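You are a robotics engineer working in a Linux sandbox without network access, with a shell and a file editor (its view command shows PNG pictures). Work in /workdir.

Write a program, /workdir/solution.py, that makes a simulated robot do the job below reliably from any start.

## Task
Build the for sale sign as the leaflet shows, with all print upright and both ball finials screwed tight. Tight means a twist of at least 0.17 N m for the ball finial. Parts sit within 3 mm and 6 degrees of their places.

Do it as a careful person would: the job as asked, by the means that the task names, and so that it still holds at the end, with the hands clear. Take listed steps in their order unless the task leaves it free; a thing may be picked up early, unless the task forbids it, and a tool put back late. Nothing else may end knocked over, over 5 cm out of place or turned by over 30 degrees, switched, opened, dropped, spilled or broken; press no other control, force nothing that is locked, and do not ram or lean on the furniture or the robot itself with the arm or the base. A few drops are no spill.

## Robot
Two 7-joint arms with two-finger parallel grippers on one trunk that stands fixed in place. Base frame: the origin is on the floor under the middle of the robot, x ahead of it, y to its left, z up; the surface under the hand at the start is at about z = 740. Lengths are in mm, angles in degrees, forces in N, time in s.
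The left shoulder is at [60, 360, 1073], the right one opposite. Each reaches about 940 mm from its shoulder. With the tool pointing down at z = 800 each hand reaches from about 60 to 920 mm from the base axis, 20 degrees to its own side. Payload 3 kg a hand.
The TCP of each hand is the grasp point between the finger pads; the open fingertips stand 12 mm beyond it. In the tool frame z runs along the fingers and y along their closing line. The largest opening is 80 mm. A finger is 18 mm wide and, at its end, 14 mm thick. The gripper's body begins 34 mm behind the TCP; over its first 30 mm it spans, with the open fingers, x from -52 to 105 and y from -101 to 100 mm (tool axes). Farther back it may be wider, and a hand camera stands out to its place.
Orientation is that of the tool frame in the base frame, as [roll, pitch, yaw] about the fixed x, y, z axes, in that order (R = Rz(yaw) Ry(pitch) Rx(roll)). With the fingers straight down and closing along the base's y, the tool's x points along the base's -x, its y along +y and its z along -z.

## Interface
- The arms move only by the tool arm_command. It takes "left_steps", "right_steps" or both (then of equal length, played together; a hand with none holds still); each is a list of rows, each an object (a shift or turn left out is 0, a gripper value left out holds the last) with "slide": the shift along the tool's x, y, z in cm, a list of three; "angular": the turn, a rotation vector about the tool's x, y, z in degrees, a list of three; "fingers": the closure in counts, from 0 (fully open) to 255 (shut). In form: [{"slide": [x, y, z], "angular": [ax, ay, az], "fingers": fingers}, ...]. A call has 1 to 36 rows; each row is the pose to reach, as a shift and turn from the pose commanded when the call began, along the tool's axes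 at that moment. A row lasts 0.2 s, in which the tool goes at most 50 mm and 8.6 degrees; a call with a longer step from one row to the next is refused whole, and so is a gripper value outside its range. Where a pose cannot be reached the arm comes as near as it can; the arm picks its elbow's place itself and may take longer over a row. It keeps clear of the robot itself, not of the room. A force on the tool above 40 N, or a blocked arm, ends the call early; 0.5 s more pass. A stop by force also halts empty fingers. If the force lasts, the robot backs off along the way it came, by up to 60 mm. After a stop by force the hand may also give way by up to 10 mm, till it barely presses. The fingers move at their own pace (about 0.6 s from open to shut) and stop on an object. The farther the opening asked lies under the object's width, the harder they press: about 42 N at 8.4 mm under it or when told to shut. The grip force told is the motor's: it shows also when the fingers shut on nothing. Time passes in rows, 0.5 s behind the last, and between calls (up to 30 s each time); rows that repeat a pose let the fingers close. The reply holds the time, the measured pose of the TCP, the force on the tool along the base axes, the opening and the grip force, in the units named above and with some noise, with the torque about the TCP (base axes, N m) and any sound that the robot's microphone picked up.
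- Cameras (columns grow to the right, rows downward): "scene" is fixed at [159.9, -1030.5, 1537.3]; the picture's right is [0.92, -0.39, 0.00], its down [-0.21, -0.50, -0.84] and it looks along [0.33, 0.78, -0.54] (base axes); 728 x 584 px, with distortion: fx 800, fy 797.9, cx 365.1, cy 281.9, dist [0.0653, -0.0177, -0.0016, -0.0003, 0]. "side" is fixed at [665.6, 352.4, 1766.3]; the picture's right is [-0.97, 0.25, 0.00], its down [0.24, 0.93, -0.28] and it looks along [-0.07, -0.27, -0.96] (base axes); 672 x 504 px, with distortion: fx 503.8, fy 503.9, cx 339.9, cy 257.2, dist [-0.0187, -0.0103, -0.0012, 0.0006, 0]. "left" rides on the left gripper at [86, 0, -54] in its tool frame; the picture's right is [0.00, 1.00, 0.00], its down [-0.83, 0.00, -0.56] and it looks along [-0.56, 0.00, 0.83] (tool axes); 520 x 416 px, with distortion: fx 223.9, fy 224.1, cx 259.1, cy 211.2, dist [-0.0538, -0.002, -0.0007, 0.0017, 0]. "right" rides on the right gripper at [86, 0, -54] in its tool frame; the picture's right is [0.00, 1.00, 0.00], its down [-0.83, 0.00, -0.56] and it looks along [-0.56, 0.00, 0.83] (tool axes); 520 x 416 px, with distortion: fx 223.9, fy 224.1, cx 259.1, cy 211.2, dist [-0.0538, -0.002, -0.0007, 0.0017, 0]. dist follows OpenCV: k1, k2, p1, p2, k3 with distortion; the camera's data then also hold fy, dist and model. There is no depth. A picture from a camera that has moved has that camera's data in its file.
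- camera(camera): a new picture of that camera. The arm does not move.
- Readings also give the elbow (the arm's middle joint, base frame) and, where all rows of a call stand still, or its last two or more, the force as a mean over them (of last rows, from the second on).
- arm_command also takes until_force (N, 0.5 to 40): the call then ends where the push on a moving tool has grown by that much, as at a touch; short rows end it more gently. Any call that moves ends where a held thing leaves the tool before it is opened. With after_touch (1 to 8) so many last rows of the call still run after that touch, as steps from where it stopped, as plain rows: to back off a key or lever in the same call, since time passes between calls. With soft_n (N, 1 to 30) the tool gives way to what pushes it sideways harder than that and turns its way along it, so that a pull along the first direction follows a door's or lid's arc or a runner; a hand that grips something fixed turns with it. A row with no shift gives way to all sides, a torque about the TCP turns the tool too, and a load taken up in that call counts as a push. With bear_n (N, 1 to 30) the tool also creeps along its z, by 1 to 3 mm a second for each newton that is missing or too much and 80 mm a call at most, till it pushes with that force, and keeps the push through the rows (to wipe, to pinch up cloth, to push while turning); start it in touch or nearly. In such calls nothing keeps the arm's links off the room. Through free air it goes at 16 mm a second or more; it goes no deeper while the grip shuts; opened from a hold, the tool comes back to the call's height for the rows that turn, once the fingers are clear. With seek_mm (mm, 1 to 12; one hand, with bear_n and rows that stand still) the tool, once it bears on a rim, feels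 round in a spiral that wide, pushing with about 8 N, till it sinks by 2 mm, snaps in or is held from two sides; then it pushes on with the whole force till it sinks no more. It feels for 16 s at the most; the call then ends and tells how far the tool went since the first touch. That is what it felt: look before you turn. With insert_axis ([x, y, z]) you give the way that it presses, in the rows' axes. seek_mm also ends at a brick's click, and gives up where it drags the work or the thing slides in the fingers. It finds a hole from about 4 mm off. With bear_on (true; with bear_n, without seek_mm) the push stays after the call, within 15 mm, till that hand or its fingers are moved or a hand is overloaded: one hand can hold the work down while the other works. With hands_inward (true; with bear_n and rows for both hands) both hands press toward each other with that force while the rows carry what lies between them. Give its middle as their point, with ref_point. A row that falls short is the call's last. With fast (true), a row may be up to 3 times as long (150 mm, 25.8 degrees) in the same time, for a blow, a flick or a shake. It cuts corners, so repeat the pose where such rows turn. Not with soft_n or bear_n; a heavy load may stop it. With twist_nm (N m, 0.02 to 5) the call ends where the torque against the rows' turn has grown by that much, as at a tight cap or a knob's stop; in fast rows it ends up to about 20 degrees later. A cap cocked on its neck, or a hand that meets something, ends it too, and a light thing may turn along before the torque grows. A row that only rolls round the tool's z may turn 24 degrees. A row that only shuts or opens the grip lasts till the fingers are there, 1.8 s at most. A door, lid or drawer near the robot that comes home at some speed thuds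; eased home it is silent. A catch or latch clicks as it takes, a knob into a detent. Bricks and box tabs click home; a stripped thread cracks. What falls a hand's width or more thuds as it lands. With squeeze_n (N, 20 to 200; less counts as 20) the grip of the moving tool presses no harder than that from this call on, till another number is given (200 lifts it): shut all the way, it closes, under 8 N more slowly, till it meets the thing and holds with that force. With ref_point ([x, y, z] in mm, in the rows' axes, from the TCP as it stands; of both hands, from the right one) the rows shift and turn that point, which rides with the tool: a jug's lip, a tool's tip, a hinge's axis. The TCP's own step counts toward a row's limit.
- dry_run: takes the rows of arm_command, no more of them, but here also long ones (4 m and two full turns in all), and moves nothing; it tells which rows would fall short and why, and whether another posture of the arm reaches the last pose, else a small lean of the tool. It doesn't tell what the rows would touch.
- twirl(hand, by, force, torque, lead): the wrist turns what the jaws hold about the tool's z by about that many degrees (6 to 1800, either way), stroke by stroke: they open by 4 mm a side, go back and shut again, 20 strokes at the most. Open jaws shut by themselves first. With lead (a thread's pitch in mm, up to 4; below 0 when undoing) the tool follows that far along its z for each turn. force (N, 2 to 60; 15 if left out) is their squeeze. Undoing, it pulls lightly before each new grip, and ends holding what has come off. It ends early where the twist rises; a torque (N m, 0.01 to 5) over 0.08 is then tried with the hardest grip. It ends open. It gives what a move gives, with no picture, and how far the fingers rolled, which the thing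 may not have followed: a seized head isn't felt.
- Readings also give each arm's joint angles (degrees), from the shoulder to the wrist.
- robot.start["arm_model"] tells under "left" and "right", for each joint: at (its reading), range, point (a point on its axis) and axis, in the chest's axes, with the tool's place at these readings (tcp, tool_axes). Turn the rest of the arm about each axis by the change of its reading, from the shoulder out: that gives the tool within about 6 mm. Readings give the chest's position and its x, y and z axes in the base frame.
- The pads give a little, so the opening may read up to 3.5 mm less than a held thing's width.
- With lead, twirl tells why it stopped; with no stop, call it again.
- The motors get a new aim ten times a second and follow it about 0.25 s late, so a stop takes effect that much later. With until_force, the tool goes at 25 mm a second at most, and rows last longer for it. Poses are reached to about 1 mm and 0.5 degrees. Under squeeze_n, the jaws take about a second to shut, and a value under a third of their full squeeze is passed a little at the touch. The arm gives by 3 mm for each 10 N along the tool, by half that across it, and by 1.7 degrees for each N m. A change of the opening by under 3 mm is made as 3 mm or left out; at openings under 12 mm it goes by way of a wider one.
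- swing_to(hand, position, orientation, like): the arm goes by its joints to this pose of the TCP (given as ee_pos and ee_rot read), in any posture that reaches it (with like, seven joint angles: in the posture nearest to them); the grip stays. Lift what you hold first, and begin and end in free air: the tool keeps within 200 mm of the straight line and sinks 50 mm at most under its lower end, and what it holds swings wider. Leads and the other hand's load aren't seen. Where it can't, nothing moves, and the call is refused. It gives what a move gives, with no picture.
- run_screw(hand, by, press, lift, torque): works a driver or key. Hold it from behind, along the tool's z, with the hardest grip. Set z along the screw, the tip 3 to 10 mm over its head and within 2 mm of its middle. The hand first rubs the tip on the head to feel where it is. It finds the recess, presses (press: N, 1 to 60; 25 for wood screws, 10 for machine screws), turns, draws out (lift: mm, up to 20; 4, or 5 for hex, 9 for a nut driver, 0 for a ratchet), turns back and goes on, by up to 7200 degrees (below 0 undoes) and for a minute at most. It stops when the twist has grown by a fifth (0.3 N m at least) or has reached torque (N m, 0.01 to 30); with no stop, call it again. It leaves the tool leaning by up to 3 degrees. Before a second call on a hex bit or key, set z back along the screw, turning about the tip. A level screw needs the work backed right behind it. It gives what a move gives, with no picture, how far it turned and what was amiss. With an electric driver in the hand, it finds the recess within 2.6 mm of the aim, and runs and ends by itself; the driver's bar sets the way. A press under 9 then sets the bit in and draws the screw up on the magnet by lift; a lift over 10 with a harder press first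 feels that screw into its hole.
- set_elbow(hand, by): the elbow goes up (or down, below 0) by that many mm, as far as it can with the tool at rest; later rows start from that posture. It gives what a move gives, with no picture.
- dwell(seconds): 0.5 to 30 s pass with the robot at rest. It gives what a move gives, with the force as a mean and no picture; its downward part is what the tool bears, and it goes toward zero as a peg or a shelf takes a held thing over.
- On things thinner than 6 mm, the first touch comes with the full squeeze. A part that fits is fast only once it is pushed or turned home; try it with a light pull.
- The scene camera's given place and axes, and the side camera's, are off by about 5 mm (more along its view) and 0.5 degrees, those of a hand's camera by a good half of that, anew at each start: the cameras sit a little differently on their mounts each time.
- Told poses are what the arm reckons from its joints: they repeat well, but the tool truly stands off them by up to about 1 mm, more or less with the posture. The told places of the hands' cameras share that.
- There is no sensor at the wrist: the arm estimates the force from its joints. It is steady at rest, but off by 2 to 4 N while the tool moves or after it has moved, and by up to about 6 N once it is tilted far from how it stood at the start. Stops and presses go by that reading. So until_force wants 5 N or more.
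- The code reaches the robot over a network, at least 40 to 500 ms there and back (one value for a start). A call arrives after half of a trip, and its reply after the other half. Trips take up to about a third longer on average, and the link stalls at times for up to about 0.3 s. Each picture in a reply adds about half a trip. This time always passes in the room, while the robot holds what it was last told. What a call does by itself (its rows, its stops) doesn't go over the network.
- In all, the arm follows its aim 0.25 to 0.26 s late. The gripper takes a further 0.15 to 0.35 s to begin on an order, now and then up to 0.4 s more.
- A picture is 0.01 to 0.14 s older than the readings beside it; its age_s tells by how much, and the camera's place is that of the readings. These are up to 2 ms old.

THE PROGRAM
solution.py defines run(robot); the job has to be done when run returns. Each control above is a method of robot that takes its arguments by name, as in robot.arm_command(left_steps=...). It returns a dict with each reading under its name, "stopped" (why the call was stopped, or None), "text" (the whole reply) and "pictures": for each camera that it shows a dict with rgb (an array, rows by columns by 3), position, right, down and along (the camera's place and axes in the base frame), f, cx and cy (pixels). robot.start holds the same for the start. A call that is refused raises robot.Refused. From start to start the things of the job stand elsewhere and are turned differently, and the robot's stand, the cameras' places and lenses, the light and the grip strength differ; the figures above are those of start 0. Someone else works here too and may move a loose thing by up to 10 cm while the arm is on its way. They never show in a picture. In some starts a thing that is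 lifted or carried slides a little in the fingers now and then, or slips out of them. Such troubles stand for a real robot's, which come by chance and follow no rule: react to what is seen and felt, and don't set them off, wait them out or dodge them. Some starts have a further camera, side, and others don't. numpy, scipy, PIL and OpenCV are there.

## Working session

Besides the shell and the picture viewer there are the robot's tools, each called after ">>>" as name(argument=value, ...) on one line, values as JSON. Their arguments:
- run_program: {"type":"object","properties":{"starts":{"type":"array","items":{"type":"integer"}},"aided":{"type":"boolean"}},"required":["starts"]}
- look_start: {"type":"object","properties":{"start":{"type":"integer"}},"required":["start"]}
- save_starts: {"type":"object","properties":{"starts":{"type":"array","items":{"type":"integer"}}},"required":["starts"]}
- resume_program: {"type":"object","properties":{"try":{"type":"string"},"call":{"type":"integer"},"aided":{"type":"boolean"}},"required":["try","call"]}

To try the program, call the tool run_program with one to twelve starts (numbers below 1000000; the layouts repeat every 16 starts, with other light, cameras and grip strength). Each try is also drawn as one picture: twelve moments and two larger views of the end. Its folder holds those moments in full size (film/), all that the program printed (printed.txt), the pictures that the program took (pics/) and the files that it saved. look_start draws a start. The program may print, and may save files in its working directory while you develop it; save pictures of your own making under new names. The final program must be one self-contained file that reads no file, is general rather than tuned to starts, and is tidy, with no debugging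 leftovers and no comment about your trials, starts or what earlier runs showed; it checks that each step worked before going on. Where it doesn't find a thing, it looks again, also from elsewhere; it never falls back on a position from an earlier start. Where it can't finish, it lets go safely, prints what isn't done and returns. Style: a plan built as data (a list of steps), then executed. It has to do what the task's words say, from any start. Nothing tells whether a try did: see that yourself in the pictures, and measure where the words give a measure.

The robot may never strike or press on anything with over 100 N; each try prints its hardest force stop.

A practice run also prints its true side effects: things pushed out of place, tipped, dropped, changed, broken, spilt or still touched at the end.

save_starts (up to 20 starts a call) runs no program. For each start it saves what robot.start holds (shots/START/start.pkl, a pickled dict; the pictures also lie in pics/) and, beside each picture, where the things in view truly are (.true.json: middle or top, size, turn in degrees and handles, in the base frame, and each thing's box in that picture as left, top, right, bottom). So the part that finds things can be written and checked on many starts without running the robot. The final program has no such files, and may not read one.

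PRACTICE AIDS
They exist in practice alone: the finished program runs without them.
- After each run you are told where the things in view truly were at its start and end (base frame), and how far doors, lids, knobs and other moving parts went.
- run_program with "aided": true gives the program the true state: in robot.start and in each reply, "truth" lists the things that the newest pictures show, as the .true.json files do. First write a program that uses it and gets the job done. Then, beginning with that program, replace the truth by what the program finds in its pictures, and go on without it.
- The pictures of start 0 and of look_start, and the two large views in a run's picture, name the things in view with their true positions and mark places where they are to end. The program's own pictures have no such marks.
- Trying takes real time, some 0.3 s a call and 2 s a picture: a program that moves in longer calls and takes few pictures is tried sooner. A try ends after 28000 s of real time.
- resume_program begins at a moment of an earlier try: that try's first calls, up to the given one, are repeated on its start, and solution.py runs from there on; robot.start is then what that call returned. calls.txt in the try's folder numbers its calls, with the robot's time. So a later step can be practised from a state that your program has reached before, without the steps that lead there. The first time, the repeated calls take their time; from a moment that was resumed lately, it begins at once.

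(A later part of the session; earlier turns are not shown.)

```bash
cd /workdir && cat src/d_planner.py
```

```text
# ---------------------------------------------------------------- choosing grips and ways

TRANSIT = 1100.0        # height of the TCP while an arm swings
FINGER_ROOM = 5.0       # the least by which the fingers open wider than the part
RELAY_COST = 25.0
AWKWARD = 20.0          # a pick that costs more is made early, while there is room for it
LOOSE = ("rail", "holder", "pack", "finial")
NO_BOXES = np.zeros((0, 4, 4))

Grips = namedtuple("Grips", "tools width cost bearing")
Site = namedtuple("Site", "poses costs depth slide")
Reach = namedtuple("Reach", "cost part tool hover perch joints")
Leg = namedtuple("Leg", "cost side width pick place final")


def some(grips, index):
    return Grips(*(values[index] for values in grips))


def grip_spots(low, high):
    """Places for the TCP along one side of a face."""
    middle = (low + high) / 2
    if high - low < 10:
        return middle + np.array([-3.5, 0, 3.5])
    inset = np.array([d for d in (-5, -2, 1, 5, 10) if d < (high - low) / 2])
    offset = np.array([d for d in (-60, -40, -20, -10, 0, 10, 20, 40, 60) if abs(d) < (high - low) / 2 - 12 or d == 0])
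    return np.concatenate([low + inset, high - inset, middle + offset])


@functools.lru_cache(None)
def grips_of(kind):
    """All ways to pinch a kind of thing, as tool poses in its frame."""
    pad = np.array(list(itertools.product(np.linspace(-8, 8, 9), [0], np.linspace(-6, 11, 10))))
    found = []
    for name in kind.pinch:
        k = "xyz".index(name)
        low, high = bounds(kind.boxes[0])
        width, closing = kind.size[k], np.eye(3)[k]
        low[k] = high[k] = (low[k] + high[k]) / 2
        if kind.round:
            low[:2], high[:2] = -3 * (1 - closing[:2]), 3 * (1 - closing[:2])
        if k < 2:
            high[2] = kind.neck
        spots = np.array(list(itertools.product(*([low[i]] if i == k else grip_spots(low[i], high[i]) for i in range(3)))))
        most = np.prod(np.minimum(np.delete(high - low, k) / 19, 1))
        for angle, flip in itertools.product(np.arange(0, 360, 7.5), (1, -1)):
            way = spun(closing * angle) @ np.roll(closing, 1)
            tools = pose(spots, np.c_[np.cross(flip * closing, way), flip * closing, way])
            touch = pad @ tools[0, :3, :3].T + spots[:, None]
            hold = np.minimum(((touch > low - 1e-6) & (touch < high + 1e-6)).all(2).mean(1) / most, 1)
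            lever = np.linalg.norm(spots[:, :2], axis=1)
            cost = 8 * (1 - hold) ** 2 + lever / 25 + 4 * (k == 2)
            for i in np.nonzero(hold > 0.33)[0]:
                found.append((tools[i], width, cost[i], 1000 * k + angle * flip + 400 * (flip > 0)))
    grips = Grips(*map(np.array, zip(*found)))
    return some(grips, clearance(grips.tools[:, None] @ HAND, kind.boxes) > 1)


def shortlist(grips, cost, each=3):
    """Indices of the cheapest few grips for each bearing of the hand."""
    order = np.lexsort((cost, grips.bearing))
    order = order[np.isfinite(cost[order])]
    bearing = grips.bearing[order]
    return order[np.arange(len(order)) - np.searchsorted(bearing, bearing) < each]


def legs(side, grips, picks, places, final, rest=0.0):
    return [Leg(cost + pick.cost + place.cost + rest, side, width, pick, place, final)
            for cost, width, pick, place in zip(grips.cost, grips.width, picks, places) if pick and place]


def cheapest(ways):
    return min(filter(None, ways), key=lambda way: way.cost, default=None)


def site_at(kind, at, depth=0.0, slide=0.0):
    return Site(at @ kind.turns, np.zeros(len(kind.turns)), depth, slide)


def site_of(part):
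    """Where a part is to be picked. A board in the rack has play and may be leaned a little."""
    site = site_at(part.kind, part.pose, part.depth)
    if part.name not in ("strip", "panel", "plate") or not part.depth:
        return site
    leans = np.array([0, -2.5, 2.5, -5, 5])
    poses = (site.poses[:, None] @ pose(rot=turn("x", leans))).reshape(-1, 4, 4)
    return site._replace(poses=poses, costs=np.tile(abs(leans) ** 2 / 2 + abs(leans), len(site.poses)))


def askew(part):
    """Wide grips on a lying round part, with a site at which it counts as turned a little."""
    grips, about = grips_of(part.kind), pose(part.middle())
    lying = part.kind.round and part.pose[2, 2] < 0.5
    grips = some(grips, (grips.width == part.kind.size[1]) & lying)
    poses = about @ pose(rot=turn("z", np.array([-35, -20, 0, 20, 35]))) @ inv(about) @ part.pose
    return grips._replace(width=np.full(len(grips.width), 45.0)), Site(poses, np.array([4, 1, 0, 1, 4]), 0.0, 0.0)


class Planner:
    """Chooses arm, grip and way for each part, among the things as they are known."""

    def __init__(self, chains, things, clutter):
        self.chains, self.things, self.clutter = chains, things, clutter
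        self.done = 0       # how many steps of the plan are done
        self.base = next(thing for thing in things if thing.name == "base")

    def obstacles(self, *but):
        known = [thing.boxes() for thing in self.things if thing.pose is not None and thing not in but]
        return np.concatenate([TABLE_TOP[None], self.clutter, *known])

    def sky(self):
        """A height above all the work."""
        return 12 + max(bounds(thing.boxes())[1][:, 2].max() for thing in self.things if thing.fitted or thing is self.base)

    def seat(self, step):
        return site_at(KINDS[step.part], self.base.pose @ pose(step.seat), step.depth, step.slide)

    def hand_room(self, part, grips, site):
        """For each grip and each pose of the site: the cost for the hand, and the lowest tool pose it may take."""
        tools = site.poses @ grips.tools[:, None]
        cost = np.full(tools.shape[:2], np.inf)
        g, s = np.nonzero((abs(tools[..., 2, 1]) < 0.1) & (tools[..., 2, 2] < -0.45))
        obstacles = self.obstacles(part)
        for lift in np.linspace(0, site.slide, 9 if site.slide else 1):
            raised = moved(tools[g, s], (0, 0, lift))
            gap = clearance(raised[:, None] @ hand_boxes(grips.width[g] + FINGER_ROOM), obstacles, 5.0)
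            free = gap > 0.4
            tilt = np.degrees(np.arccos(-raised[free, 2, 2].clip(-1, 1)))
            slid = 12 * (lift / site.slide) ** 2 if site.slide else 0
            cost[g[free], s[free]] = site.costs[s[free]] + (tilt / 35) ** 2 + (5 - gap[free]) ** 2 / 6 + slid
            tools[g[free], s[free]] = raised[free]
            g, s = g[~free], s[~free]
        return cost, tools

    def stretch(self, side, tools):
        slack = self.chains[side].slack(tools)
        return np.where(slack > 3, np.maximum(0, 30 - slack) ** 2 / 100, np.inf)

    def perches(self, side, hovers):
        """Poses high above the hover poses, drawn in as far as the arm's reach needs."""
        chain = self.chains[side]
        perches = hovers.copy()
        perches[:, 2, 3] = np.maximum(TRANSIT, hovers[:, 2, 3] + 50)
        inward = unit((chain.shoulder - perches[:, :3, 3]) * (1, 1, 0))
        perches[:, :3, 3] += inward * np.clip(25 - chain.slack(perches), 0, 70)[:, None]
        return perches

    def arm_room(self, side, tools, hovers, obstacles):
        """The strain of an arm that comes down from its perch over the hover to the tool pose, with perch and posture."""
        chain = self.chains[side]
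        joints, strain = chain.solve(tools)
        gap = link_clearance(chain, joints, obstacles)
        strain += np.where(gap > 6, (30 - gap) ** 2 / 50, np.inf)
        perches = self.perches(side, hovers)
        for higher in (hovers, perches):
            ok = np.isfinite(strain)
            upper, more = chain.solve(higher[ok], joints[ok])
            more[abs(upper - joints[ok]).max(1, initial=0) > 50] = np.inf
            joints[ok], strain[ok] = upper, np.maximum(strain[ok], more)
        return strain, perches, joints

    def reaches(self, side, part, grips, site, cost, tools):
        """The best way for one arm to the site with each grip (None where it has none)."""
        cost = cost + self.stretch(side, tools)
        g, s = np.nonzero(np.isfinite(cost))
        low = tools[g, s]
        held = low @ inv(grips.tools[g])
        foot = np.minimum(bounds(held @ part.kind.boxes[0])[0][:, 2], bounds(low[:, None] @ hand_boxes(0))[0][..., 2].min(1))
        hovers = pose(np.outer(np.maximum(self.sky() - foot, 20), UP)) @ low
        strain, perches, joints = self.arm_room(side, low, hovers, self.obstacles(part))
        total = cost[g, s] + strain
        best = [None] * len(cost)
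        for i in np.argsort(-total):
            if np.isfinite(total[i]):
                best[g[i]] = Reach(total[i], site.poses[s[i]], low[i], hovers[i], perches[i], joints[i])
        return best

    def options(self, side, part, grips, sites, rooms):
        """The promising grips with which one arm reaches all of the sites, and its ways to each."""
        guess = grips.cost + sum((cost + self.stretch(side, tools)).min(1) for cost, tools in rooms)
        index = shortlist(grips, guess)
        ways = [self.reaches(side, part, some(grips, index), site, cost[index], tools[index])
                for site, (cost, tools) in zip(sites, rooms)]
        good = [i for i, row in enumerate(zip(*ways)) if all(row)]
        return some(grips, index[good]), [[way[i] for i in good] for way in ways]

    def picks(self, part):
        """For each arm, the grips with which it can take a part from where it is, and its ways there."""
        grips, site = grips_of(part.kind), site_of(part)
        room = self.hand_room(part, grips, site)
        return {side: self.options(side, part, grips, [site], [room]) for side in self.chains}

    def ease(self, part):
        """The cost of the easiest way to take a part."""
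        return min((way.cost for _, (ways,) in self.picks(part).values() for way in ways), default=np.inf)

    def fetch(self, part):
        """A leg that pinches a lying round part askew and slides it nearer over the table; or None."""
        grips, site = askew(part)
        found = []
        for side, chain in self.chains.items():
            chosen, (picks,) = self.options(side, part, grips, [site], [self.hand_room(part, grips, site)])
            inward = unit((chain.shoulder - part.middle()) * (1, 1, 0))
            for cost, pick in zip(chosen.cost, picks):
                for length in (50, 25):
                    end = moved(pick.tool, length * inward + UP)
                    load = np.concatenate([end @ hand_boxes(50), moved(part.boxes(), length * inward + UP)])
                    if clearance(load[None], self.obstacles(part)[1:])[0] > 3:
                        place = pick._replace(tool=end, part=moved(part.pose, length * inward))
                        found.append(Leg(cost + pick.cost + 100 / length, side, 45.0, pick, place, False))
        return cheapest(found)

    def relays(self, part, keep_free):
        """Sites on the bare table where a part may be set down to be taken anew."""
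        kind = part.kind
        obstacles = np.concatenate([self.obstacles(part)[1:], keep_free])
        spots = np.array(list(itertools.product(range(400, 761, 30), range(-450, 451, 30), [TABLE])))
        room = clearance(pose(spots)[:, None] @ block((2, 2, 100)), obstacles, kind.size.max() / 2 + 80)
        rests = [np.eye(3)] + ([] if part.pose[2, 2] > 0.9 else [turn("y", 90)])
        for y in (0, np.clip(part.pose[1, 3], -300, 300)):
            spot = spots[(room - np.linalg.norm(spots[:, :2] - (540, y), axis=1) / 5).argmax()]
            room[np.linalg.norm(spots - spot, axis=1) < 100] = -np.inf
            for rest in rests:
                for yaw in np.arange(0, 360 if rest[2, 2] < 0.9 else 360 / len(kind.turns), 45):
                    at = kind.resting(turn("z", yaw) @ rest, *spot[:2])
                    if clearance((at @ kind.boxes)[None], obstacles, 25.0)[0] > 20:
                        yield site_at(kind, at)

    def ways(self, side, part, grips, site):
        return self.reaches(side, part, grips, site, *self.hand_room(part, grips, site))

    def detours(self, part, starts, later, goal, keep_free=NO_BOXES):
        """Legs to the table from which a second leg, among the things as they will be later, leads to the goal."""
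        grips, twin = grips_of(part.kind), later.things[self.things.index(part)]
        arrival = later.hand_room(twin, grips, goal)
        ends = {side: later.options(side, twin, grips, [goal], [arrival]) for side in self.chains}
        for relay in self.relays(part, keep_free):
            onward = [leg.cost for side, (chosen, (places,)) in ends.items()
                      for leg in legs(side, chosen, later.ways(side, twin, chosen, relay), places, True)]
            if onward:
                for side, (chosen, (picks,)) in starts.items():
                    yield from legs(side, chosen, picks, self.ways(side, part, chosen, relay), False, RELAY_COST + min(onward))

    def route(self, part, goal):
        """The first leg of a part's way to its goal, or None."""
        grips, sites = grips_of(part.kind), [site_of(part), goal]
        rooms = [self.hand_room(part, grips, site) for site in sites]
        found = []
        for side in self.chains:
            chosen, (picks, places) = self.options(side, part, grips, sites, rooms)
            found += legs(side, chosen, picks, places, True)
        if part.kind.stands and (not found or cheapest(found).cost > RELAY_COST + 10):
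            found += self.detours(part, self.picks(part), self, goal)
        return cheapest(found)

    def onward(self, part, side, grip, width, goal):
        """The leg that is left for a part that an arm holds, or None."""
        held = Grips(grip[None], np.array([width]), np.zeros(1), np.zeros(1))
        here = [Reach(0.0, *[None] * 5)]
        direct = cheapest(legs(side, held, here, self.ways(side, part, held, goal), True))
        return direct or cheapest(self.detours(part, {side: (held, [here])}, self, goal))

    def spare(self, name):
        return [thing for thing in self.things if thing.name == name and not thing.fitted]

    def choose(self, step):
        """The part for a step that is the easiest to bring, and its first leg."""
        routes = [(part, self.route(part, self.seat(step))) for part in self.spare(step.part)]
        return min(routes, key=lambda route: route[1].cost if route[1] else np.inf)

    def upright_reach(self, part, at, height):
        """Side and way for a hand that comes straight down on a part, with room to turn round its axis."""
        tools = at @ pose((0, 0, height), pointing(np.arange(0, 360, 15.0)))
        found = []
        for side, chain in self.chains.items():
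            hovers = moved(tools, (0, 0, 45))
            strain, perches, joints = self.arm_room(side, tools, hovers, self.obstacles(part))
            cost = strain + self.stretch(side, tools) + ((joints[:, 6] - (chain.low[6] + chain.high[6]) / 2) / 60) ** 2
            i = cost.argmin()
            found.append((side, Reach(cost[i], at, tools[i], hovers[i], perches[i], joints[i])))
        return min(found, key=lambda way: way[1].cost)

    def ahead(self, at, count, left=None):
        """The table as it will be with the base at this pose, once the first steps of the plan are done."""
        later = Planner(self.chains, [copy.copy(thing) for thing in self.things], self.clutter)
        later.base.pose = at
        for step in PLAN[self.done:count]:
            if isinstance(step, Fit):
                part = next(twin for thing, twin in zip(self.things, later.things)
                            if twin.name == step.part and not twin.fitted and thing is not left)
                part.pose, part.fitted = at @ pose(step.seat), True
        return later

    def sweep(self, goal):
        return np.array([between(self.base.pose, goal, part) for part in np.linspace(0, 1, 7)]) @ self.base.kind.boxes[0]

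    def outlook(self, part, at):
        """The table as it will be when a part has its turn, with the base at this pose, and the part's seat."""
        count = max(count for count, step in enumerate(PLAN) if isinstance(step, Fit) and step.part == part.name)
        later = self.ahead(at, count, part)
        return later, later.seat(PLAN[count])

    def loose(self):
        return [thing for thing in self.things if thing.name in LOOSE and not thing.fitted and thing.pose is not None]

    def hemmed_in(self, at):
        """The loose parts that will be hard to get at when their turn comes, with the base at this pose."""
        laters = [(part, self.outlook(part, at)[0]) for part in self.loose()]
        return [part for part, later in laters if later.ease(later.things[self.things.index(part)]) > AWKWARD]

    def hauls(self, goal):
        """Ways for both hands, each on a rod, to slide the base to a pose; or None."""
        path = np.array([between(self.base.pose, goal, part) for part in np.linspace(0, 1, 4)])
        yaws, leans = np.array(list(itertools.product(range(0, 360, 15), (0, -20, -40, 20)))).T
        obstacles, pairs = self.obstacles(self.base), []
        for rods in (RODS, RODS[::-1]):
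            found = []
            for (side, chain), x in zip(self.chains.items(), rods):
                tools = path[:, None] @ pose((x, 40, 160), pointing(yaws, leans))
                hovers = moved(tools[0], (0, 0, 60))
                cost, perches, joints = self.arm_room(side, tools[0], hovers, obstacles)
                hands, postures = tools[:, :, None] @ hand_boxes(40), [joints]
                for tool, hand in zip(tools, hands):
                    now, strain = chain.solve(tool, postures[-1])
                    blocked = (clearance(hand, obstacles) < 5) | (abs(now - postures[-1]).max(1) > 50)
                    cost = np.where(blocked, np.inf, np.maximum(cost, strain + self.stretch(side, tool)))
                    postures.append(now)
                found.append([(Reach(cost[i] + abs(leans[i]) / 40, goal, tools[0, i], hovers[i], perches[i], joints[i]),
                               hands[0, i], link_balls(chain, np.array(postures)[:, i]))
                              for i in np.argsort(cost)[:30] if cost[i] < 15])
            pairs += itertools.product(*found)
        for (left, hand, (a, radii)), (right, other, (b, _)) in sorted(pairs, key=lambda pair: pair[0][0].cost + pair[1][0].cost):
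            links = np.linalg.norm(a[:, :, None] - b[:, None], axis=-1) - radii[:, None] - radii
            if links.min() > 50 and clearance(hand[None], other, 50.0)[0] > 40:
                return dict(zip(self.chains, (left, right)))
        return None


class Siting:
    """Finds the nearest place for the base at which the arms reach every seat."""

    def __init__(self, planner):
        self.planner = planner
        self.loose = planner.loose()
        fixed = [thing for thing in planner.things if thing not in self.loose]
        self.fixed = Planner(planner.chains, fixed, planner.clutter).obstacles(planner.base)[1:]
        self.bare = planner.ahead(planner.base.pose, 0)
        for thing, twin in zip(planner.things, self.bare.things):
            twin.pose = twin.pose if thing in fixed else None
        self.tries = {count: self.worth_trying(count) for count, step in enumerate(PLAN) if isinstance(step, Fit)}
        self.tests = [functools.partial(self.seating, count) for count in range(len(PLAN))]
        for part in self.loose:
            if self.bare.ease(part) > AWKWARD:
                self.tests.append(functools.partial(self.taking, part, self.worth_taking(part)))

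    def worth_trying(self, count):
        """Arms and grips for a step, each with the price of getting the part into that grip."""
        step, now = PLAN[count], self.planner
        later = now.ahead(now.base.pose, count)
        part = later.spare(step.part)[0]
        sign = Planner(now.chains, [thing for thing in later.things if thing.fitted or thing is later.base], NO_BOXES)

        def fitting(grips):
            return some(grips, shortlist(grips, grips.cost + sign.hand_room(part, grips, sign.seat(step))[0].min(1), 1))
        relayed = [(side, fitting(grips_of(part.kind))) for side in now.chains] if part.kind.stands else []
        if not part.depth or step.part == "strip":
            return [(*way, 0.0) for way in relayed]
        direct = [(side, fitting(grips), 0.0) for side, (grips, _) in later.picks(part).items()]
        return direct + [(*way, 12.0) for way in relayed]

    def worth_taking(self, part):
        """Arms, grips and sites with which a loose part could be taken if the base and the posts were gone."""
        free = self.bare.ahead(moved(self.bare.base.pose, (0, 0, -500)), 2)
        found = []
        for grips, site, price in ((grips_of(part.kind), site_of(part), 0.0), (*askew(part), 5.0)):
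            room = free.hand_room(part, grips, site)
            found += [(side, free.options(side, part, grips, [site], [room])[0], site, price) for side in free.chains]
        return found

    def taking(self, part, tries, at):
        """The cost of taking a hemmed-in part before or after the posts are up."""
        laters = [self.bare.ahead(at, count) for count in (0, 2)]
        return min([100.0] + [price + way.cost for later in laters for side, grips, site, price in tries
                              for way in later.ways(side, part, grips, site) if way])

    def seating(self, count, at):
        """The cost of a step of the plan."""
        step, later = PLAN[count], self.bare.ahead(at, count)
        if isinstance(step, Screw):
            return 2 * later.upright_reach(None, at @ pose(step.seat), 21)[1].cost
        part, cost = later.spare(step.part)[0], np.inf
        for side, grips, price in self.tries[count]:
            if cost > 8 + price:
                ways = later.ways(side, part, grips, later.seat(step))
                cost = min([cost] + [price + own + way.cost for own, way in zip(grips.cost, ways) if way])
        return cost

    def burden(self, at, limit):
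        """How awkward the job is with the base at a pose; inf from the limit on."""
        total = 0.0
        for index, test in enumerate(self.tests):
            total += max(0.0, test(at) - 8)
            if total >= limit:
                self.tests.insert(0, self.tests.pop(index))
                return np.inf
        return total

    def best(self):
        """The pose for the base and the ways for the hands to slide it there (None if it stays)."""
        start = self.planner.base.pose
        best, least = (start, None), min(self.burden(start, 200.0), 200.0)
        moves = np.array(list(itertools.product(range(-240, 61, 30), range(-180, 181, 30), range(-90, 91, 15))), float)
        parts = np.linspace(0, 1, 7)[1:, None, None] * moves
        shifts = start[:3, 3] + parts * (1, 1, 0)
        paths = pose(shifts, turn("z", parts[..., 2]) @ start[:3, :3]).swapaxes(0, 1)
        sweeps = paths @ self.planner.base.kind.boxes[0]
        price = 35 + np.hypot(moves[:, 0], moves[:, 1]) / 15 + abs(moves[:, 2]) / 6
        for part in self.loose:
            price += 10 * (clearance(sweeps, part.boxes(), 20.0) < 15)
        price[clearance(sweeps, self.fixed, 15.0) < 12] = np.inf
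        for index in np.argsort(price)[:500]:
            if price[index] >= least:
                break
            cost = price[index] + self.burden(paths[index, -1], least - price[index])
            hauls = self.planner.hauls(paths[index, -1]) if cost < least else None
            if hauls:
                best, least = (paths[index, -1], hauls), cost
        return best
```

```bash
cd /workdir && cat src/e_views.py src/f_finding.py
```

```text
# ---------------------------------------------------------------- pictures

PALM = box((-15, 13), (-104, 104), (-70, -34))
TABLE_SPOTS = np.array(list(itertools.product(range(330, 900, 8), range(-560, 560, 8), [TABLE])))

# Each colour as ranges of redness, blueness and brightness: logarithms, measured against the table top.
COLOURS = {
    "foreign": ((0.06, 9), (-9, 9), (-9, 9)),
    "wood": ((0.05, 0.21), (-0.3, -0.06), (-1.2, 9)),
    "black": ((-0.28, -0.03), (0.12, 0.4), (-9, -0.55)),
    "grey": ((-0.22, -0.02), (0.09, 0.38), (-1.2, 0.25)),
    "white": ((-0.22, -0.02), (0.1, 0.38), (-0.4, 9)),
    "navy": ((-0.4, 0.02), (0.36, 9), (-9, 0)),
    "red": ((0.36, 9), (-0.2, 0.3), (-9, 9)),
    "green": ((-9, -0.2), (-0.4, 0.08), (-9, 9)),
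    "teal": ((-9, -0.32), (0.1, 0.5), (-9, 9)),
    "yellow": ((-0.05, 0.16), (-9, -0.4), (-9, 9)),
    "gold": ((0.02, 0.26), (-1.1, -0.33), (-1.4, 9)),
    "orange": ((0.22, 0.55), (-9, -0.22), (-9, 9)),
}
SOFTNESS = (0.05, 0.05, 0.2)


class View:
    """A picture of a hand camera. `mounts` holds how each camera truly sits on its hand."""

    def __init__(self, picture, side, tool, opening, mounts, known=NO_BOXES):
        self.side, self.tool, self.mounts = side, tool, mounts
        left, _, right = np.linalg.svd(np.array([picture[key] for key in ("right", "down", "along")]).T)
        self.told = pose(picture["position"], left @ right)
        self.focal = np.array([picture["f"], picture.get("fy", picture["f"])])
        self.centre = np.array([picture["cx"], picture["cy"]])
        self.lens = picture.get("dist", np.zeros(5))
        self.rgb = cv2.GaussianBlur(picture["rgb"].astype(np.float32), (0, 0), 0.6)
        self.free = np.ones(self.rgb.shape[:2], np.uint8)
        self.free = 1 - cv2.dilate(self.cover(tool @ np.array([*hand_boxes(opening)[:6], PALM])), np.ones((7, 7)))
        red, green, blue = np.moveaxis(np.log(self.rgb + 8), -1, 0)
        tones = np.dstack([red - green, blue - green, (red + green + blue) / 3])
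        spots = self.project(TABLE_SPOTS)
        spots = spots[self.sees(spots) & (self.sample(self.cover(known), spots) == 0)]
        self.tones = tones - np.median(self.sample(tones, spots), 0)
        self.tones[..., 1] -= 0.2 * self.tones[..., 2].clip(0)
        self.maps = {}

    def camera(self):
        return self.told @ self.mounts[self.side]

    def project(self, points):
        """Pixels of points, also well outside the picture."""
        local = (points - self.camera()[:3, 3]) @ self.camera()[:3, :3]
        x, y = np.moveaxis(local[..., :2] / np.maximum(local[..., 2:], 1e-3), -1, 0)
        k1, k2, p1, p2, k3 = self.lens
        r2 = np.minimum(x * x + y * y, 3.0)
        gain = 1 + r2 * (k1 + r2 * (k2 + r2 * k3))
        near = r2 < 3
        bent = np.stack([x * gain + near * (2 * p1 * x * y + p2 * (r2 + 2 * x * x)),
                         y * gain + near * (2 * p2 * x * y + p1 * (r2 + 2 * y * y))], -1)
        return np.clip(bent * self.focal + self.centre, -5000, 5000)

    def sample(self, image, pixels, smooth=cv2.INTER_LINEAR):
        """Values of an image at pixels; 0 outside of it."""
        rows = pixels.reshape(-1, 2).astype(np.float32)
        rows = np.pad(rows, ((0, -len(rows) % 512 or 512), (0, 0))).reshape(-1, 512, 2)
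        values = cv2.remap(image, rows, None, smooth).reshape(-1, *image.shape[2:])
        return values[:pixels.size // 2].reshape(pixels.shape[:-1] + image.shape[2:])

    def sees(self, pixels):
        return self.sample(self.free, pixels, cv2.INTER_NEAREST) > 0

    def colour(self, name):
        """How much each pixel is of a colour, from 0 to 1."""
        if name not in self.maps:
            low, high = np.array(COLOURS[name], np.float32).T
            inside = np.minimum(self.tones - low, high - self.tones) / np.float32(SOFTNESS)
            self.maps[name] = (inside.min(-1) / 2 + 0.5).clip(0, 1)
        return self.maps[name]

    def cover(self, boxes):
        """The pixels that boxes take up."""
        mask = np.zeros(self.rgb.shape[:2], np.uint8)
        for one in boxes:
            corners = carry(one, CORNERS)
            points = corners[:, None] + np.linspace(0, 0.5, 5)[:, None, None, None] * (corners - corners[:, None])
            cv2.fillConvexPoly(mask, cv2.convexHull(self.project(points.reshape(-1, 3)).round().astype(np.int32)), 1)
        return mask


# ---------------------------------------------------------------- fitting shapes to pictures

def twisted(twist, pivot):
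    """The motion of a shift and a turn (six numbers) about a pivot pose."""
    return pivot @ pose(twist[:3], spun(twist[3:])) @ inv(pivot)


def hidden(eye, points, boxes):
    """Which points lie in or behind any of the boxes."""
    into = inv(boxes)
    start = into[:, :3, :3] @ eye + into[:, :3, 3]
    way = np.einsum("bij,nj->nbi", into[:, :3, :3], points - eye) + 1e-9
    one, other = (-1 - start) / way, (1 - start) / way
    return (np.minimum(one, other).max(-1).clip(0) < np.maximum(one, other).min(-1).clip(None, 1)).any(1)


class Outline:
    """Points along the contour of a thing and the rims of its holes, as far as one view shows them."""

    def __init__(self, view, kind, at, others):
        self.view, self.colour = view, kind.colour
        eye = view.camera()[:3, 3]
        local_eye = carry(inv(at), eye)
        loops = []
        for solid in kind.solids:
            rays = solid - local_eye
            axes = np.linalg.svd(unit(rays), full_matrices=False)[2]
            loops.append(solid[cv2.convexHull(np.float32(rays @ axes[1:].T / (rays @ axes[:1].T)), returnPoints=False)[:, 0]])
        loops += [mark for mark in kind.marks if unit(local_eye - mark.mean(0))[2] > 0.35]
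        starts, ends = np.vstack(loops), np.vstack([np.roll(loop, -1, 0) for loop in loops])
        loop = np.repeat(np.arange(len(loops)), [len(loop) for loop in loops])
        length = np.linalg.norm(view.project(carry(at, ends)) - view.project(carry(at, starts)), axis=1)
        number = np.clip(length / 2.5, 1, 80).astype(int)
        edge = np.repeat(np.arange(len(number)), number)
        along = (np.concatenate([np.arange(n) for n in number]) + 0.5) / number[edge]
        own = starts[edge] + along[:, None] * (ends - starts)[edge]
        points, loop = carry(at, own), loop[edge]
        pixels = view.project(points)
        normals = unit(view.project(carry(at, own + 0.5 * unit(ends - starts)[edge])) - pixels)[:, ::-1] * (1, -1)
        inward = view.project(carry(at, own + 0.02 * (np.array([one.mean(0) for one in loops])[loop] - own))) - pixels
        normals *= -np.sign((normals * inward).sum(1))[:, None]
        keep = view.sees(pixels + 3 * normals) & view.sees(pixels - 3 * normals) & ~hidden(eye, points, others)
        for index in range(len(kind.solids)):
            hull = pixels[loop == index].astype(np.float32)
            for i in np.nonzero(keep & (loop != index) & (loop < len(kind.solids)))[0]:
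                keep[i] = cv2.pointPolygonTest(hull, tuple(pixels[i]), True) < -1
        self.own, self.points, self.pixels, self.normals, self.edge = (v[keep] for v in (own, points, pixels, normals, edge))
        self.contour = loop[keep] < len(kind.solids)
        self.weight = np.minimum(length / number / 2.5, 1)[self.edge]
        self.share = keep.mean()

    def across(self, image, offsets):
        return self.view.sample(image, self.pixels[:, None] + offsets[:, None] * self.normals[:, None])

    def contrast(self, offsets):
        """How much more the picture is of the thing's colour within an edge so far out than beyond it."""
        tint, light = self.view.colour(self.colour), np.ascontiguousarray(self.view.tones[..., 2])
        rim = (3 * (self.across(light, offsets + 1.5) - self.across(light, offsets - 1.5))).clip(-1, 1)
        return np.where(self.contour[:, None], self.across(tint, offsets - 1.2) - self.across(tint, offsets + 2.6), rim)

    def edges(self, reach):
        """How far out the picture's edges lie, and how clear they are."""
        offsets = np.arange(-reach - 0.5, reach + 0.6, 0.5)
        slope = np.linalg.norm(self.across(self.view.rgb, offsets + 0.5) - self.across(self.view.rgb, offsets - 0.5), axis=2)
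        near = (abs(np.subtract.outer(*[np.arange(len(slope))] * 2)) < 3) & np.equal.outer(self.edge, self.edge)
        slope, gate = (near @ values / near.sum(1, keepdims=True) for values in (slope, 0.25 + self.contrast(offsets).clip(0)))
        peak = (slope[:, 1:-1] >= slope[:, :-2]) & (slope[:, 1:-1] > slope[:, 2:])
        merit = peak * (slope ** 0.5 * gate * np.exp(-(offsets / reach) ** 2))[:, 1:-1]
        rows, best = np.arange(len(slope)), merit.argmax(1) + 1
        before, top, after = (slope[rows, best + i] for i in (-1, 0, 1))
        found = offsets[best] + (0.25 * (after - before) / np.maximum(2 * top - before - after, 1e-6)).clip(-0.3, 0.3)
        return found, peak.any(1) * self.weight * np.minimum(top / 20, 1) * np.minimum(gate[rows, best], 1)

    def shifts(self, motions):
        """How far out the points move in the picture with each of some small motions."""
        return np.array([((self.view.project(carry(motion, self.points)) - self.pixels) * self.normals).sum(1)
                         for motion in motions]).T


class Match:
    """The pose of a thing, fitted to pictures.

    play: by how much it may be off along and about the axes of a pivot (level and through its middle, if not given).
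    """

    def __init__(self, kind, at, views, others, play=(20, 20, 0, 0, 0, 20), pivot=None):
        self.kind, self.pose, self.views, self.others = kind, at, views, others
        self.pivot = pose((at @ kind.boxes[0])[:3, 3]) if pivot is None else pivot
        self.play = np.diag(play)[np.nonzero(play)].astype(float)

    def outlines(self):
        outlines = (Outline(view, self.kind, self.pose, self.others) for view in self.views)
        return [outline for outline in outlines if outline.weight.sum() > 3]

    def shifts(self, outline):
        return 50 * outline.shifts([twisted(twist / 50, self.pivot) for twist in self.play])

    def move(self, amounts):
        motion = twisted(amounts @ self.play, self.pivot)
        self.pose, self.pivot = motion @ self.pose, moved(self.pivot, carry(motion, self.pivot[:3, 3]) - self.pivot[:3, 3])

    def slide(self, span=1.0):
        """Tries poses all over the play and takes the one at which the colours agree best."""
        outlines, offsets = self.outlines(), np.arange(-24, 24.1, 0.5)
        if outlines:
            grid = np.linspace(-span, span, int(2200 ** (1 / len(self.play))) // 2 * 2 + 1)
            trials = np.array(list(itertools.product(grid, repeat=len(self.play))), np.float32)
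            score = -0.5 * np.linalg.norm(trials, axis=1)
            for outline in outlines:
                index = (trials @ np.float32(2 * self.shifts(outline).T) + 48.5).astype(int).clip(0, 96)
                score += outline.contrast(offsets)[np.arange(index.shape[1]), index] @ outline.weight
            self.move(trials[score.argmax()])
        return self

    def snap(self, mounts=False):
        """Draws the outline onto the edges in the pictures; with mounts, the cameras' mounts are fitted along."""
        count, done = len(self.play), np.zeros(len(self.play) + 13)
        mount_play = np.diag([3, 3, 3, 0.5, 0.5, 0.5])
        for reach in (4.0, 3.0, 2.0, 2.0)[not mounts:]:
            rows, offsets, weights = [np.zeros((0, count + 13))], [[]], [[]]
            for outline in self.outlines():
                row = np.zeros((len(outline.own), count + 13))
                row[:, :count], row[:, -1] = self.shifts(outline), 0.15 * outline.contour
                if mounts:
                    first = count + 6 * (outline.view.side == "left")
                    row[:, first:first + 6] = 10 * outline.shifts([twisted(-twist / 10, outline.view.camera()) for twist in mount_play])
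                offset, weight = outline.edges(reach)
                rows, offsets, weights = rows + [row], offsets + [offset], weights + [weight]
            rows, offsets, weights = (np.concatenate(values) for values in (rows, offsets, weights))
            step = np.zeros(count + 13)
            for scale in (1.5, 1.0, 0.6, 0.5, 0.5):
                trust = weights / (1 + ((offsets - rows @ step) / scale) ** 2)
                self.information = rows.T @ (trust[:, None] * rows) + np.eye(count + 13)
                step = np.linalg.solve(self.information, rows.T @ (trust * offsets) - done)
            done[:-1] += step[:-1]
            self.move(step[:count])
            for side, first in (("right", count), ("left", count + 6)) if mounts else ():
                twist = step[first:first + 6] @ mount_play
                self.views[0].mounts[side] = self.views[0].mounts[side] @ pose(twist[:3], spun(twist[3:]))
        self.agreement = (weights * (abs(offsets - rows @ step) < 0.8)).sum() / max(weights.sum(), 1)
        return self

    def score(self):
        """How well the pictures show the thing at this pose: about 0 if it is not there, up to 1."""
        outlines = self.outlines()
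        total = sum(outline.contrast(np.zeros(1))[:, 0] @ outline.weight for outline in outlines)
        return total / (sum(outline.weight.sum() for outline in outlines) + 3)


# ---------------------------------------------------------------- searching the table

CELL = 3.0
WORK_AREA = np.array([(325.0, -640.0), (1080.0, 530.0)])
SEEN = 0.15             # the least score at which a thing counts as seen


def floor_plan(views, colour, height, known, area):
    """How much each cell of a level plane is of a colour, in the mean of the views. Known things are left out."""
    x, y = np.meshgrid(*(np.arange(low, high, CELL) for low, high in area.T), indexing="ij")
    cells = np.dstack([x, y, np.full(x.shape, height)])
    total, weight = np.zeros(x.shape), np.full(x.shape, 0.2)
    for view in views:
        pixels = view.project(cells)
        clear = view.sample(view.free & (1 - cv2.dilate(view.cover(known), np.ones((3, 3)))), pixels, cv2.INTER_NEAREST)
        clear = clear * np.minimum(400 / np.linalg.norm(cells - view.camera()[:3, 3], axis=-1), 1.3) ** 3
        total += clear * view.sample(view.colour(colour), pixels)
        weight += clear
    return cells, np.float32(total / weight)


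def search(kind, rest, views, known, others, area=WORK_AREA, tries=4):
    """The likeliest poses of a thing that rests so, anywhere and turned any way: matches, the best first."""
    low, high = bounds(rest @ kind.boxes[0])
    height = min(carry(rest, np.vstack(kind.solids))[:, 2].mean() + 0.15 * (high - low)[2], high[2])
    height = low[2] if kind is KINDS["leaflet"] else height
    cells, plan = floor_plan(views, kind.colour, height, known, area)
    half = (high - low)[:2] / 2
    span = np.arange(-int(np.hypot(*half) / CELL) - 6, int(np.hypot(*half) / CELL) + 7) * CELL
    yaws, responses = np.arange(0, 180, 7.5 if half.max() > 30 else 22.5), []
    for yaw in yaws:
        beyond = abs(np.dstack(np.meshgrid(span, span, indexing="ij")) @ turn("z", yaw)[:2, :2]) - half
        within = beyond.max(-1) < 1
        flanks = [(abs(beyond[..., k] - 11) < 5) & (beyond[..., 1 - k] < 5) for k in (0, 1)]
        template = within / within.sum() - sum(flank / flank.sum() for flank in flanks) / 2
        responses.append(cv2.filter2D(plan ** 1.5, -1, template, borderType=cv2.BORDER_REPLICATE))
    best, found = np.max(responses, 0), []
    for _ in range(tries):
        i, j = np.unravel_index(best.argmax(), best.shape)
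        if best[i, j] < 0.1:
            break
        best[np.linalg.norm(cells - cells[i, j], axis=-1) < max(25, 0.7 * half.max())] = 0
        yaw = yaws[np.argmax([response[i, j] for response in responses])]
        for flip in (0,) if len(kind.turns) > 1 and rest[2, 2] > 0.9 else (0, 180):
            at = flat(*cells[i, j, :2], 0, yaw + flip) @ moved(rest, -(low + high) / 2 * (1, 1, 0))
            leeway = max(12, half.max() / 5)
            match = Match(kind, at, views, others, (leeway, leeway, 0, 0, 0, np.clip(900 / half.max(), 8, 25)))
            found.append(match.slide().slide(0.7).slide(0.25).snap())
    return sorted(found, key=lambda match: -match.score())


def clutter_in(views, known):
    """Boxes round the other things that lie on the table, band by band."""
    cells, plan = floor_plan(views, "foreign", TABLE + 25, known, WORK_AREA)
    solid = ndimage.binary_opening(plan > 0.8, iterations=3)
    boxes = []
    for first in range(0, len(solid), 20):
        band = solid[first:first + 20]
        labels, count = ndimage.label(ndimage.binary_closing(np.pad(band.any(0), 9), iterations=8)[9:-9])
        for label in range(1, count + 1):
            x, y, _ = cells[first:first + 20][band & (labels == label)].T
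            boxes.append(box((x.min() - 4, x.max() + 4), (y.min() - 4, y.max() + 4), (TABLE, TABLE + 45)))
    return np.array(boxes).reshape(-1, 4, 4)


class Scene:
    """What is known about the things on the table."""

    def __init__(self):
        names = ["base", "rack", "stand", "leaflet"] + [step.part for step in PLAN if isinstance(step, Fit)]
        self.things = [Thing(name) for name in names]
        for thing in self.named(*KEPT):
            thing.holder = self.named(KEPT[thing.name][0])[0]
        self.base, self.clutter = self.things[0], NO_BOXES
        self.mounts = {"left": np.eye(4), "right": np.eye(4)}

    def named(self, *names):
        return [thing for name in names for thing in self.things if thing.name == name]

    def boxes(self, *but):
        return np.concatenate([NO_BOXES] + [thing.boxes() for thing in self.things if thing.pose is not None and thing not in but])

    def match(self, thing, views, at=None, **options):
        return Match(thing.kind, thing.pose if at is None else at, views, self.boxes(thing), **options)

    def has_room(self, thing, at):
        return clearance((at @ thing.kind.boxes[:1])[None], self.boxes(thing))[0] > -5

    def find(self, thing, views, area=WORK_AREA):
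        """Looks for a thing that rests on the table in its usual way, and for all that it holds."""
        contents = [other for other in self.things if other.holder is thing]
        rot = {"finial": turn("y", 90), "leaflet": turn("x", LEAFLET_LEAN)}.get(thing.name, np.eye(3))
        for one in thing, *contents:
            one.pose = None
        for match in search(thing.kind, thing.kind.resting(rot), views, self.boxes(), self.boxes(), area):
            if match.score() > SEEN and self.has_room(thing, match.pose):
                thing.pose = match.pose
                if sum(self.find_kept(one, views) - SEEN for one in contents) >= 0:
                    return True
                for one in thing, *contents:
                    one.pose = None
        return False

    def find_kept(self, thing, views):
        """Puts a thing in that free place of its holder at which it is seen best; returns how well."""
        holder, foot = thing.holder, KEPT[thing.name][1]
        taken = [other.pose[:2, 3] for other in self.things if other.holder is holder and other.pose is not None]
        places = [holder.pose @ pose((x, y, foot)) for x, y in PLACES[holder.name]]
        places = [at for at in places if all(np.linalg.norm(at[:2, 3] - other) > 20 for other in taken)]
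        scores = [self.match(thing, views, at, play=(2, 2, 0, 0, 0, 0)).slide().score() for at in places]
        thing.pose, thing.depth = places[np.argmax(scores)], holder.kind.size[2] - foot
        return max(scores)

    def survey(self, views):
        """Finds all that has not been found yet; returns what is still missing."""
        if self.base.pose is None and self.find(self.base, views):
            self.base.pose = self.match(self.base, views).snap(True).snap(True).pose
        for thing in self.named("rack", "stand", "leaflet", *LOOSE):
            if thing.pose is None:
                self.find(thing, views)
        self.clutter = clutter_in(views, self.boxes())
        return [thing for thing in self.things if thing.pose is None and thing.name != "leaflet"]

    def strays(self, view, *but):
        """The loose things and holders that a view should show, and does not."""
        found = []
        for thing in self.things:
            if thing.pose is not None and not thing.fitted and not thing.holder and thing not in but and thing.name != "leaflet":
                match = self.match(thing, [view], play=(2, 2, 0, 0, 0, 0))
                near = np.linalg.norm(thing.middle() - view.camera()[:3, 3]) < 560
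                if near and any(outline.share > 0.5 for outline in match.outlines()) and match.slide().score() < SEEN:
                    found.append(thing)
        return found

    def refine(self, thing, views, play=6.0):
        """The best match for a thing near the place at which it is known to be."""
        about = pose(thing.middle())
        flips = (0, 180) if thing.kind.round and thing.pose[2, 2] < 0.5 else (0,)
        twist = 0 if thing.kind.round and len(flips) == 1 else min(12, 60 * play / thing.kind.size.max())
        matches = [self.match(thing, views, about @ flat(0, 0, 0, flip) @ inv(about) @ thing.pose, play=(play, play, 0, 0, 0, twist))
                   for flip in flips]
        return max((match.slide().snap() for match in matches), key=Match.score)
```

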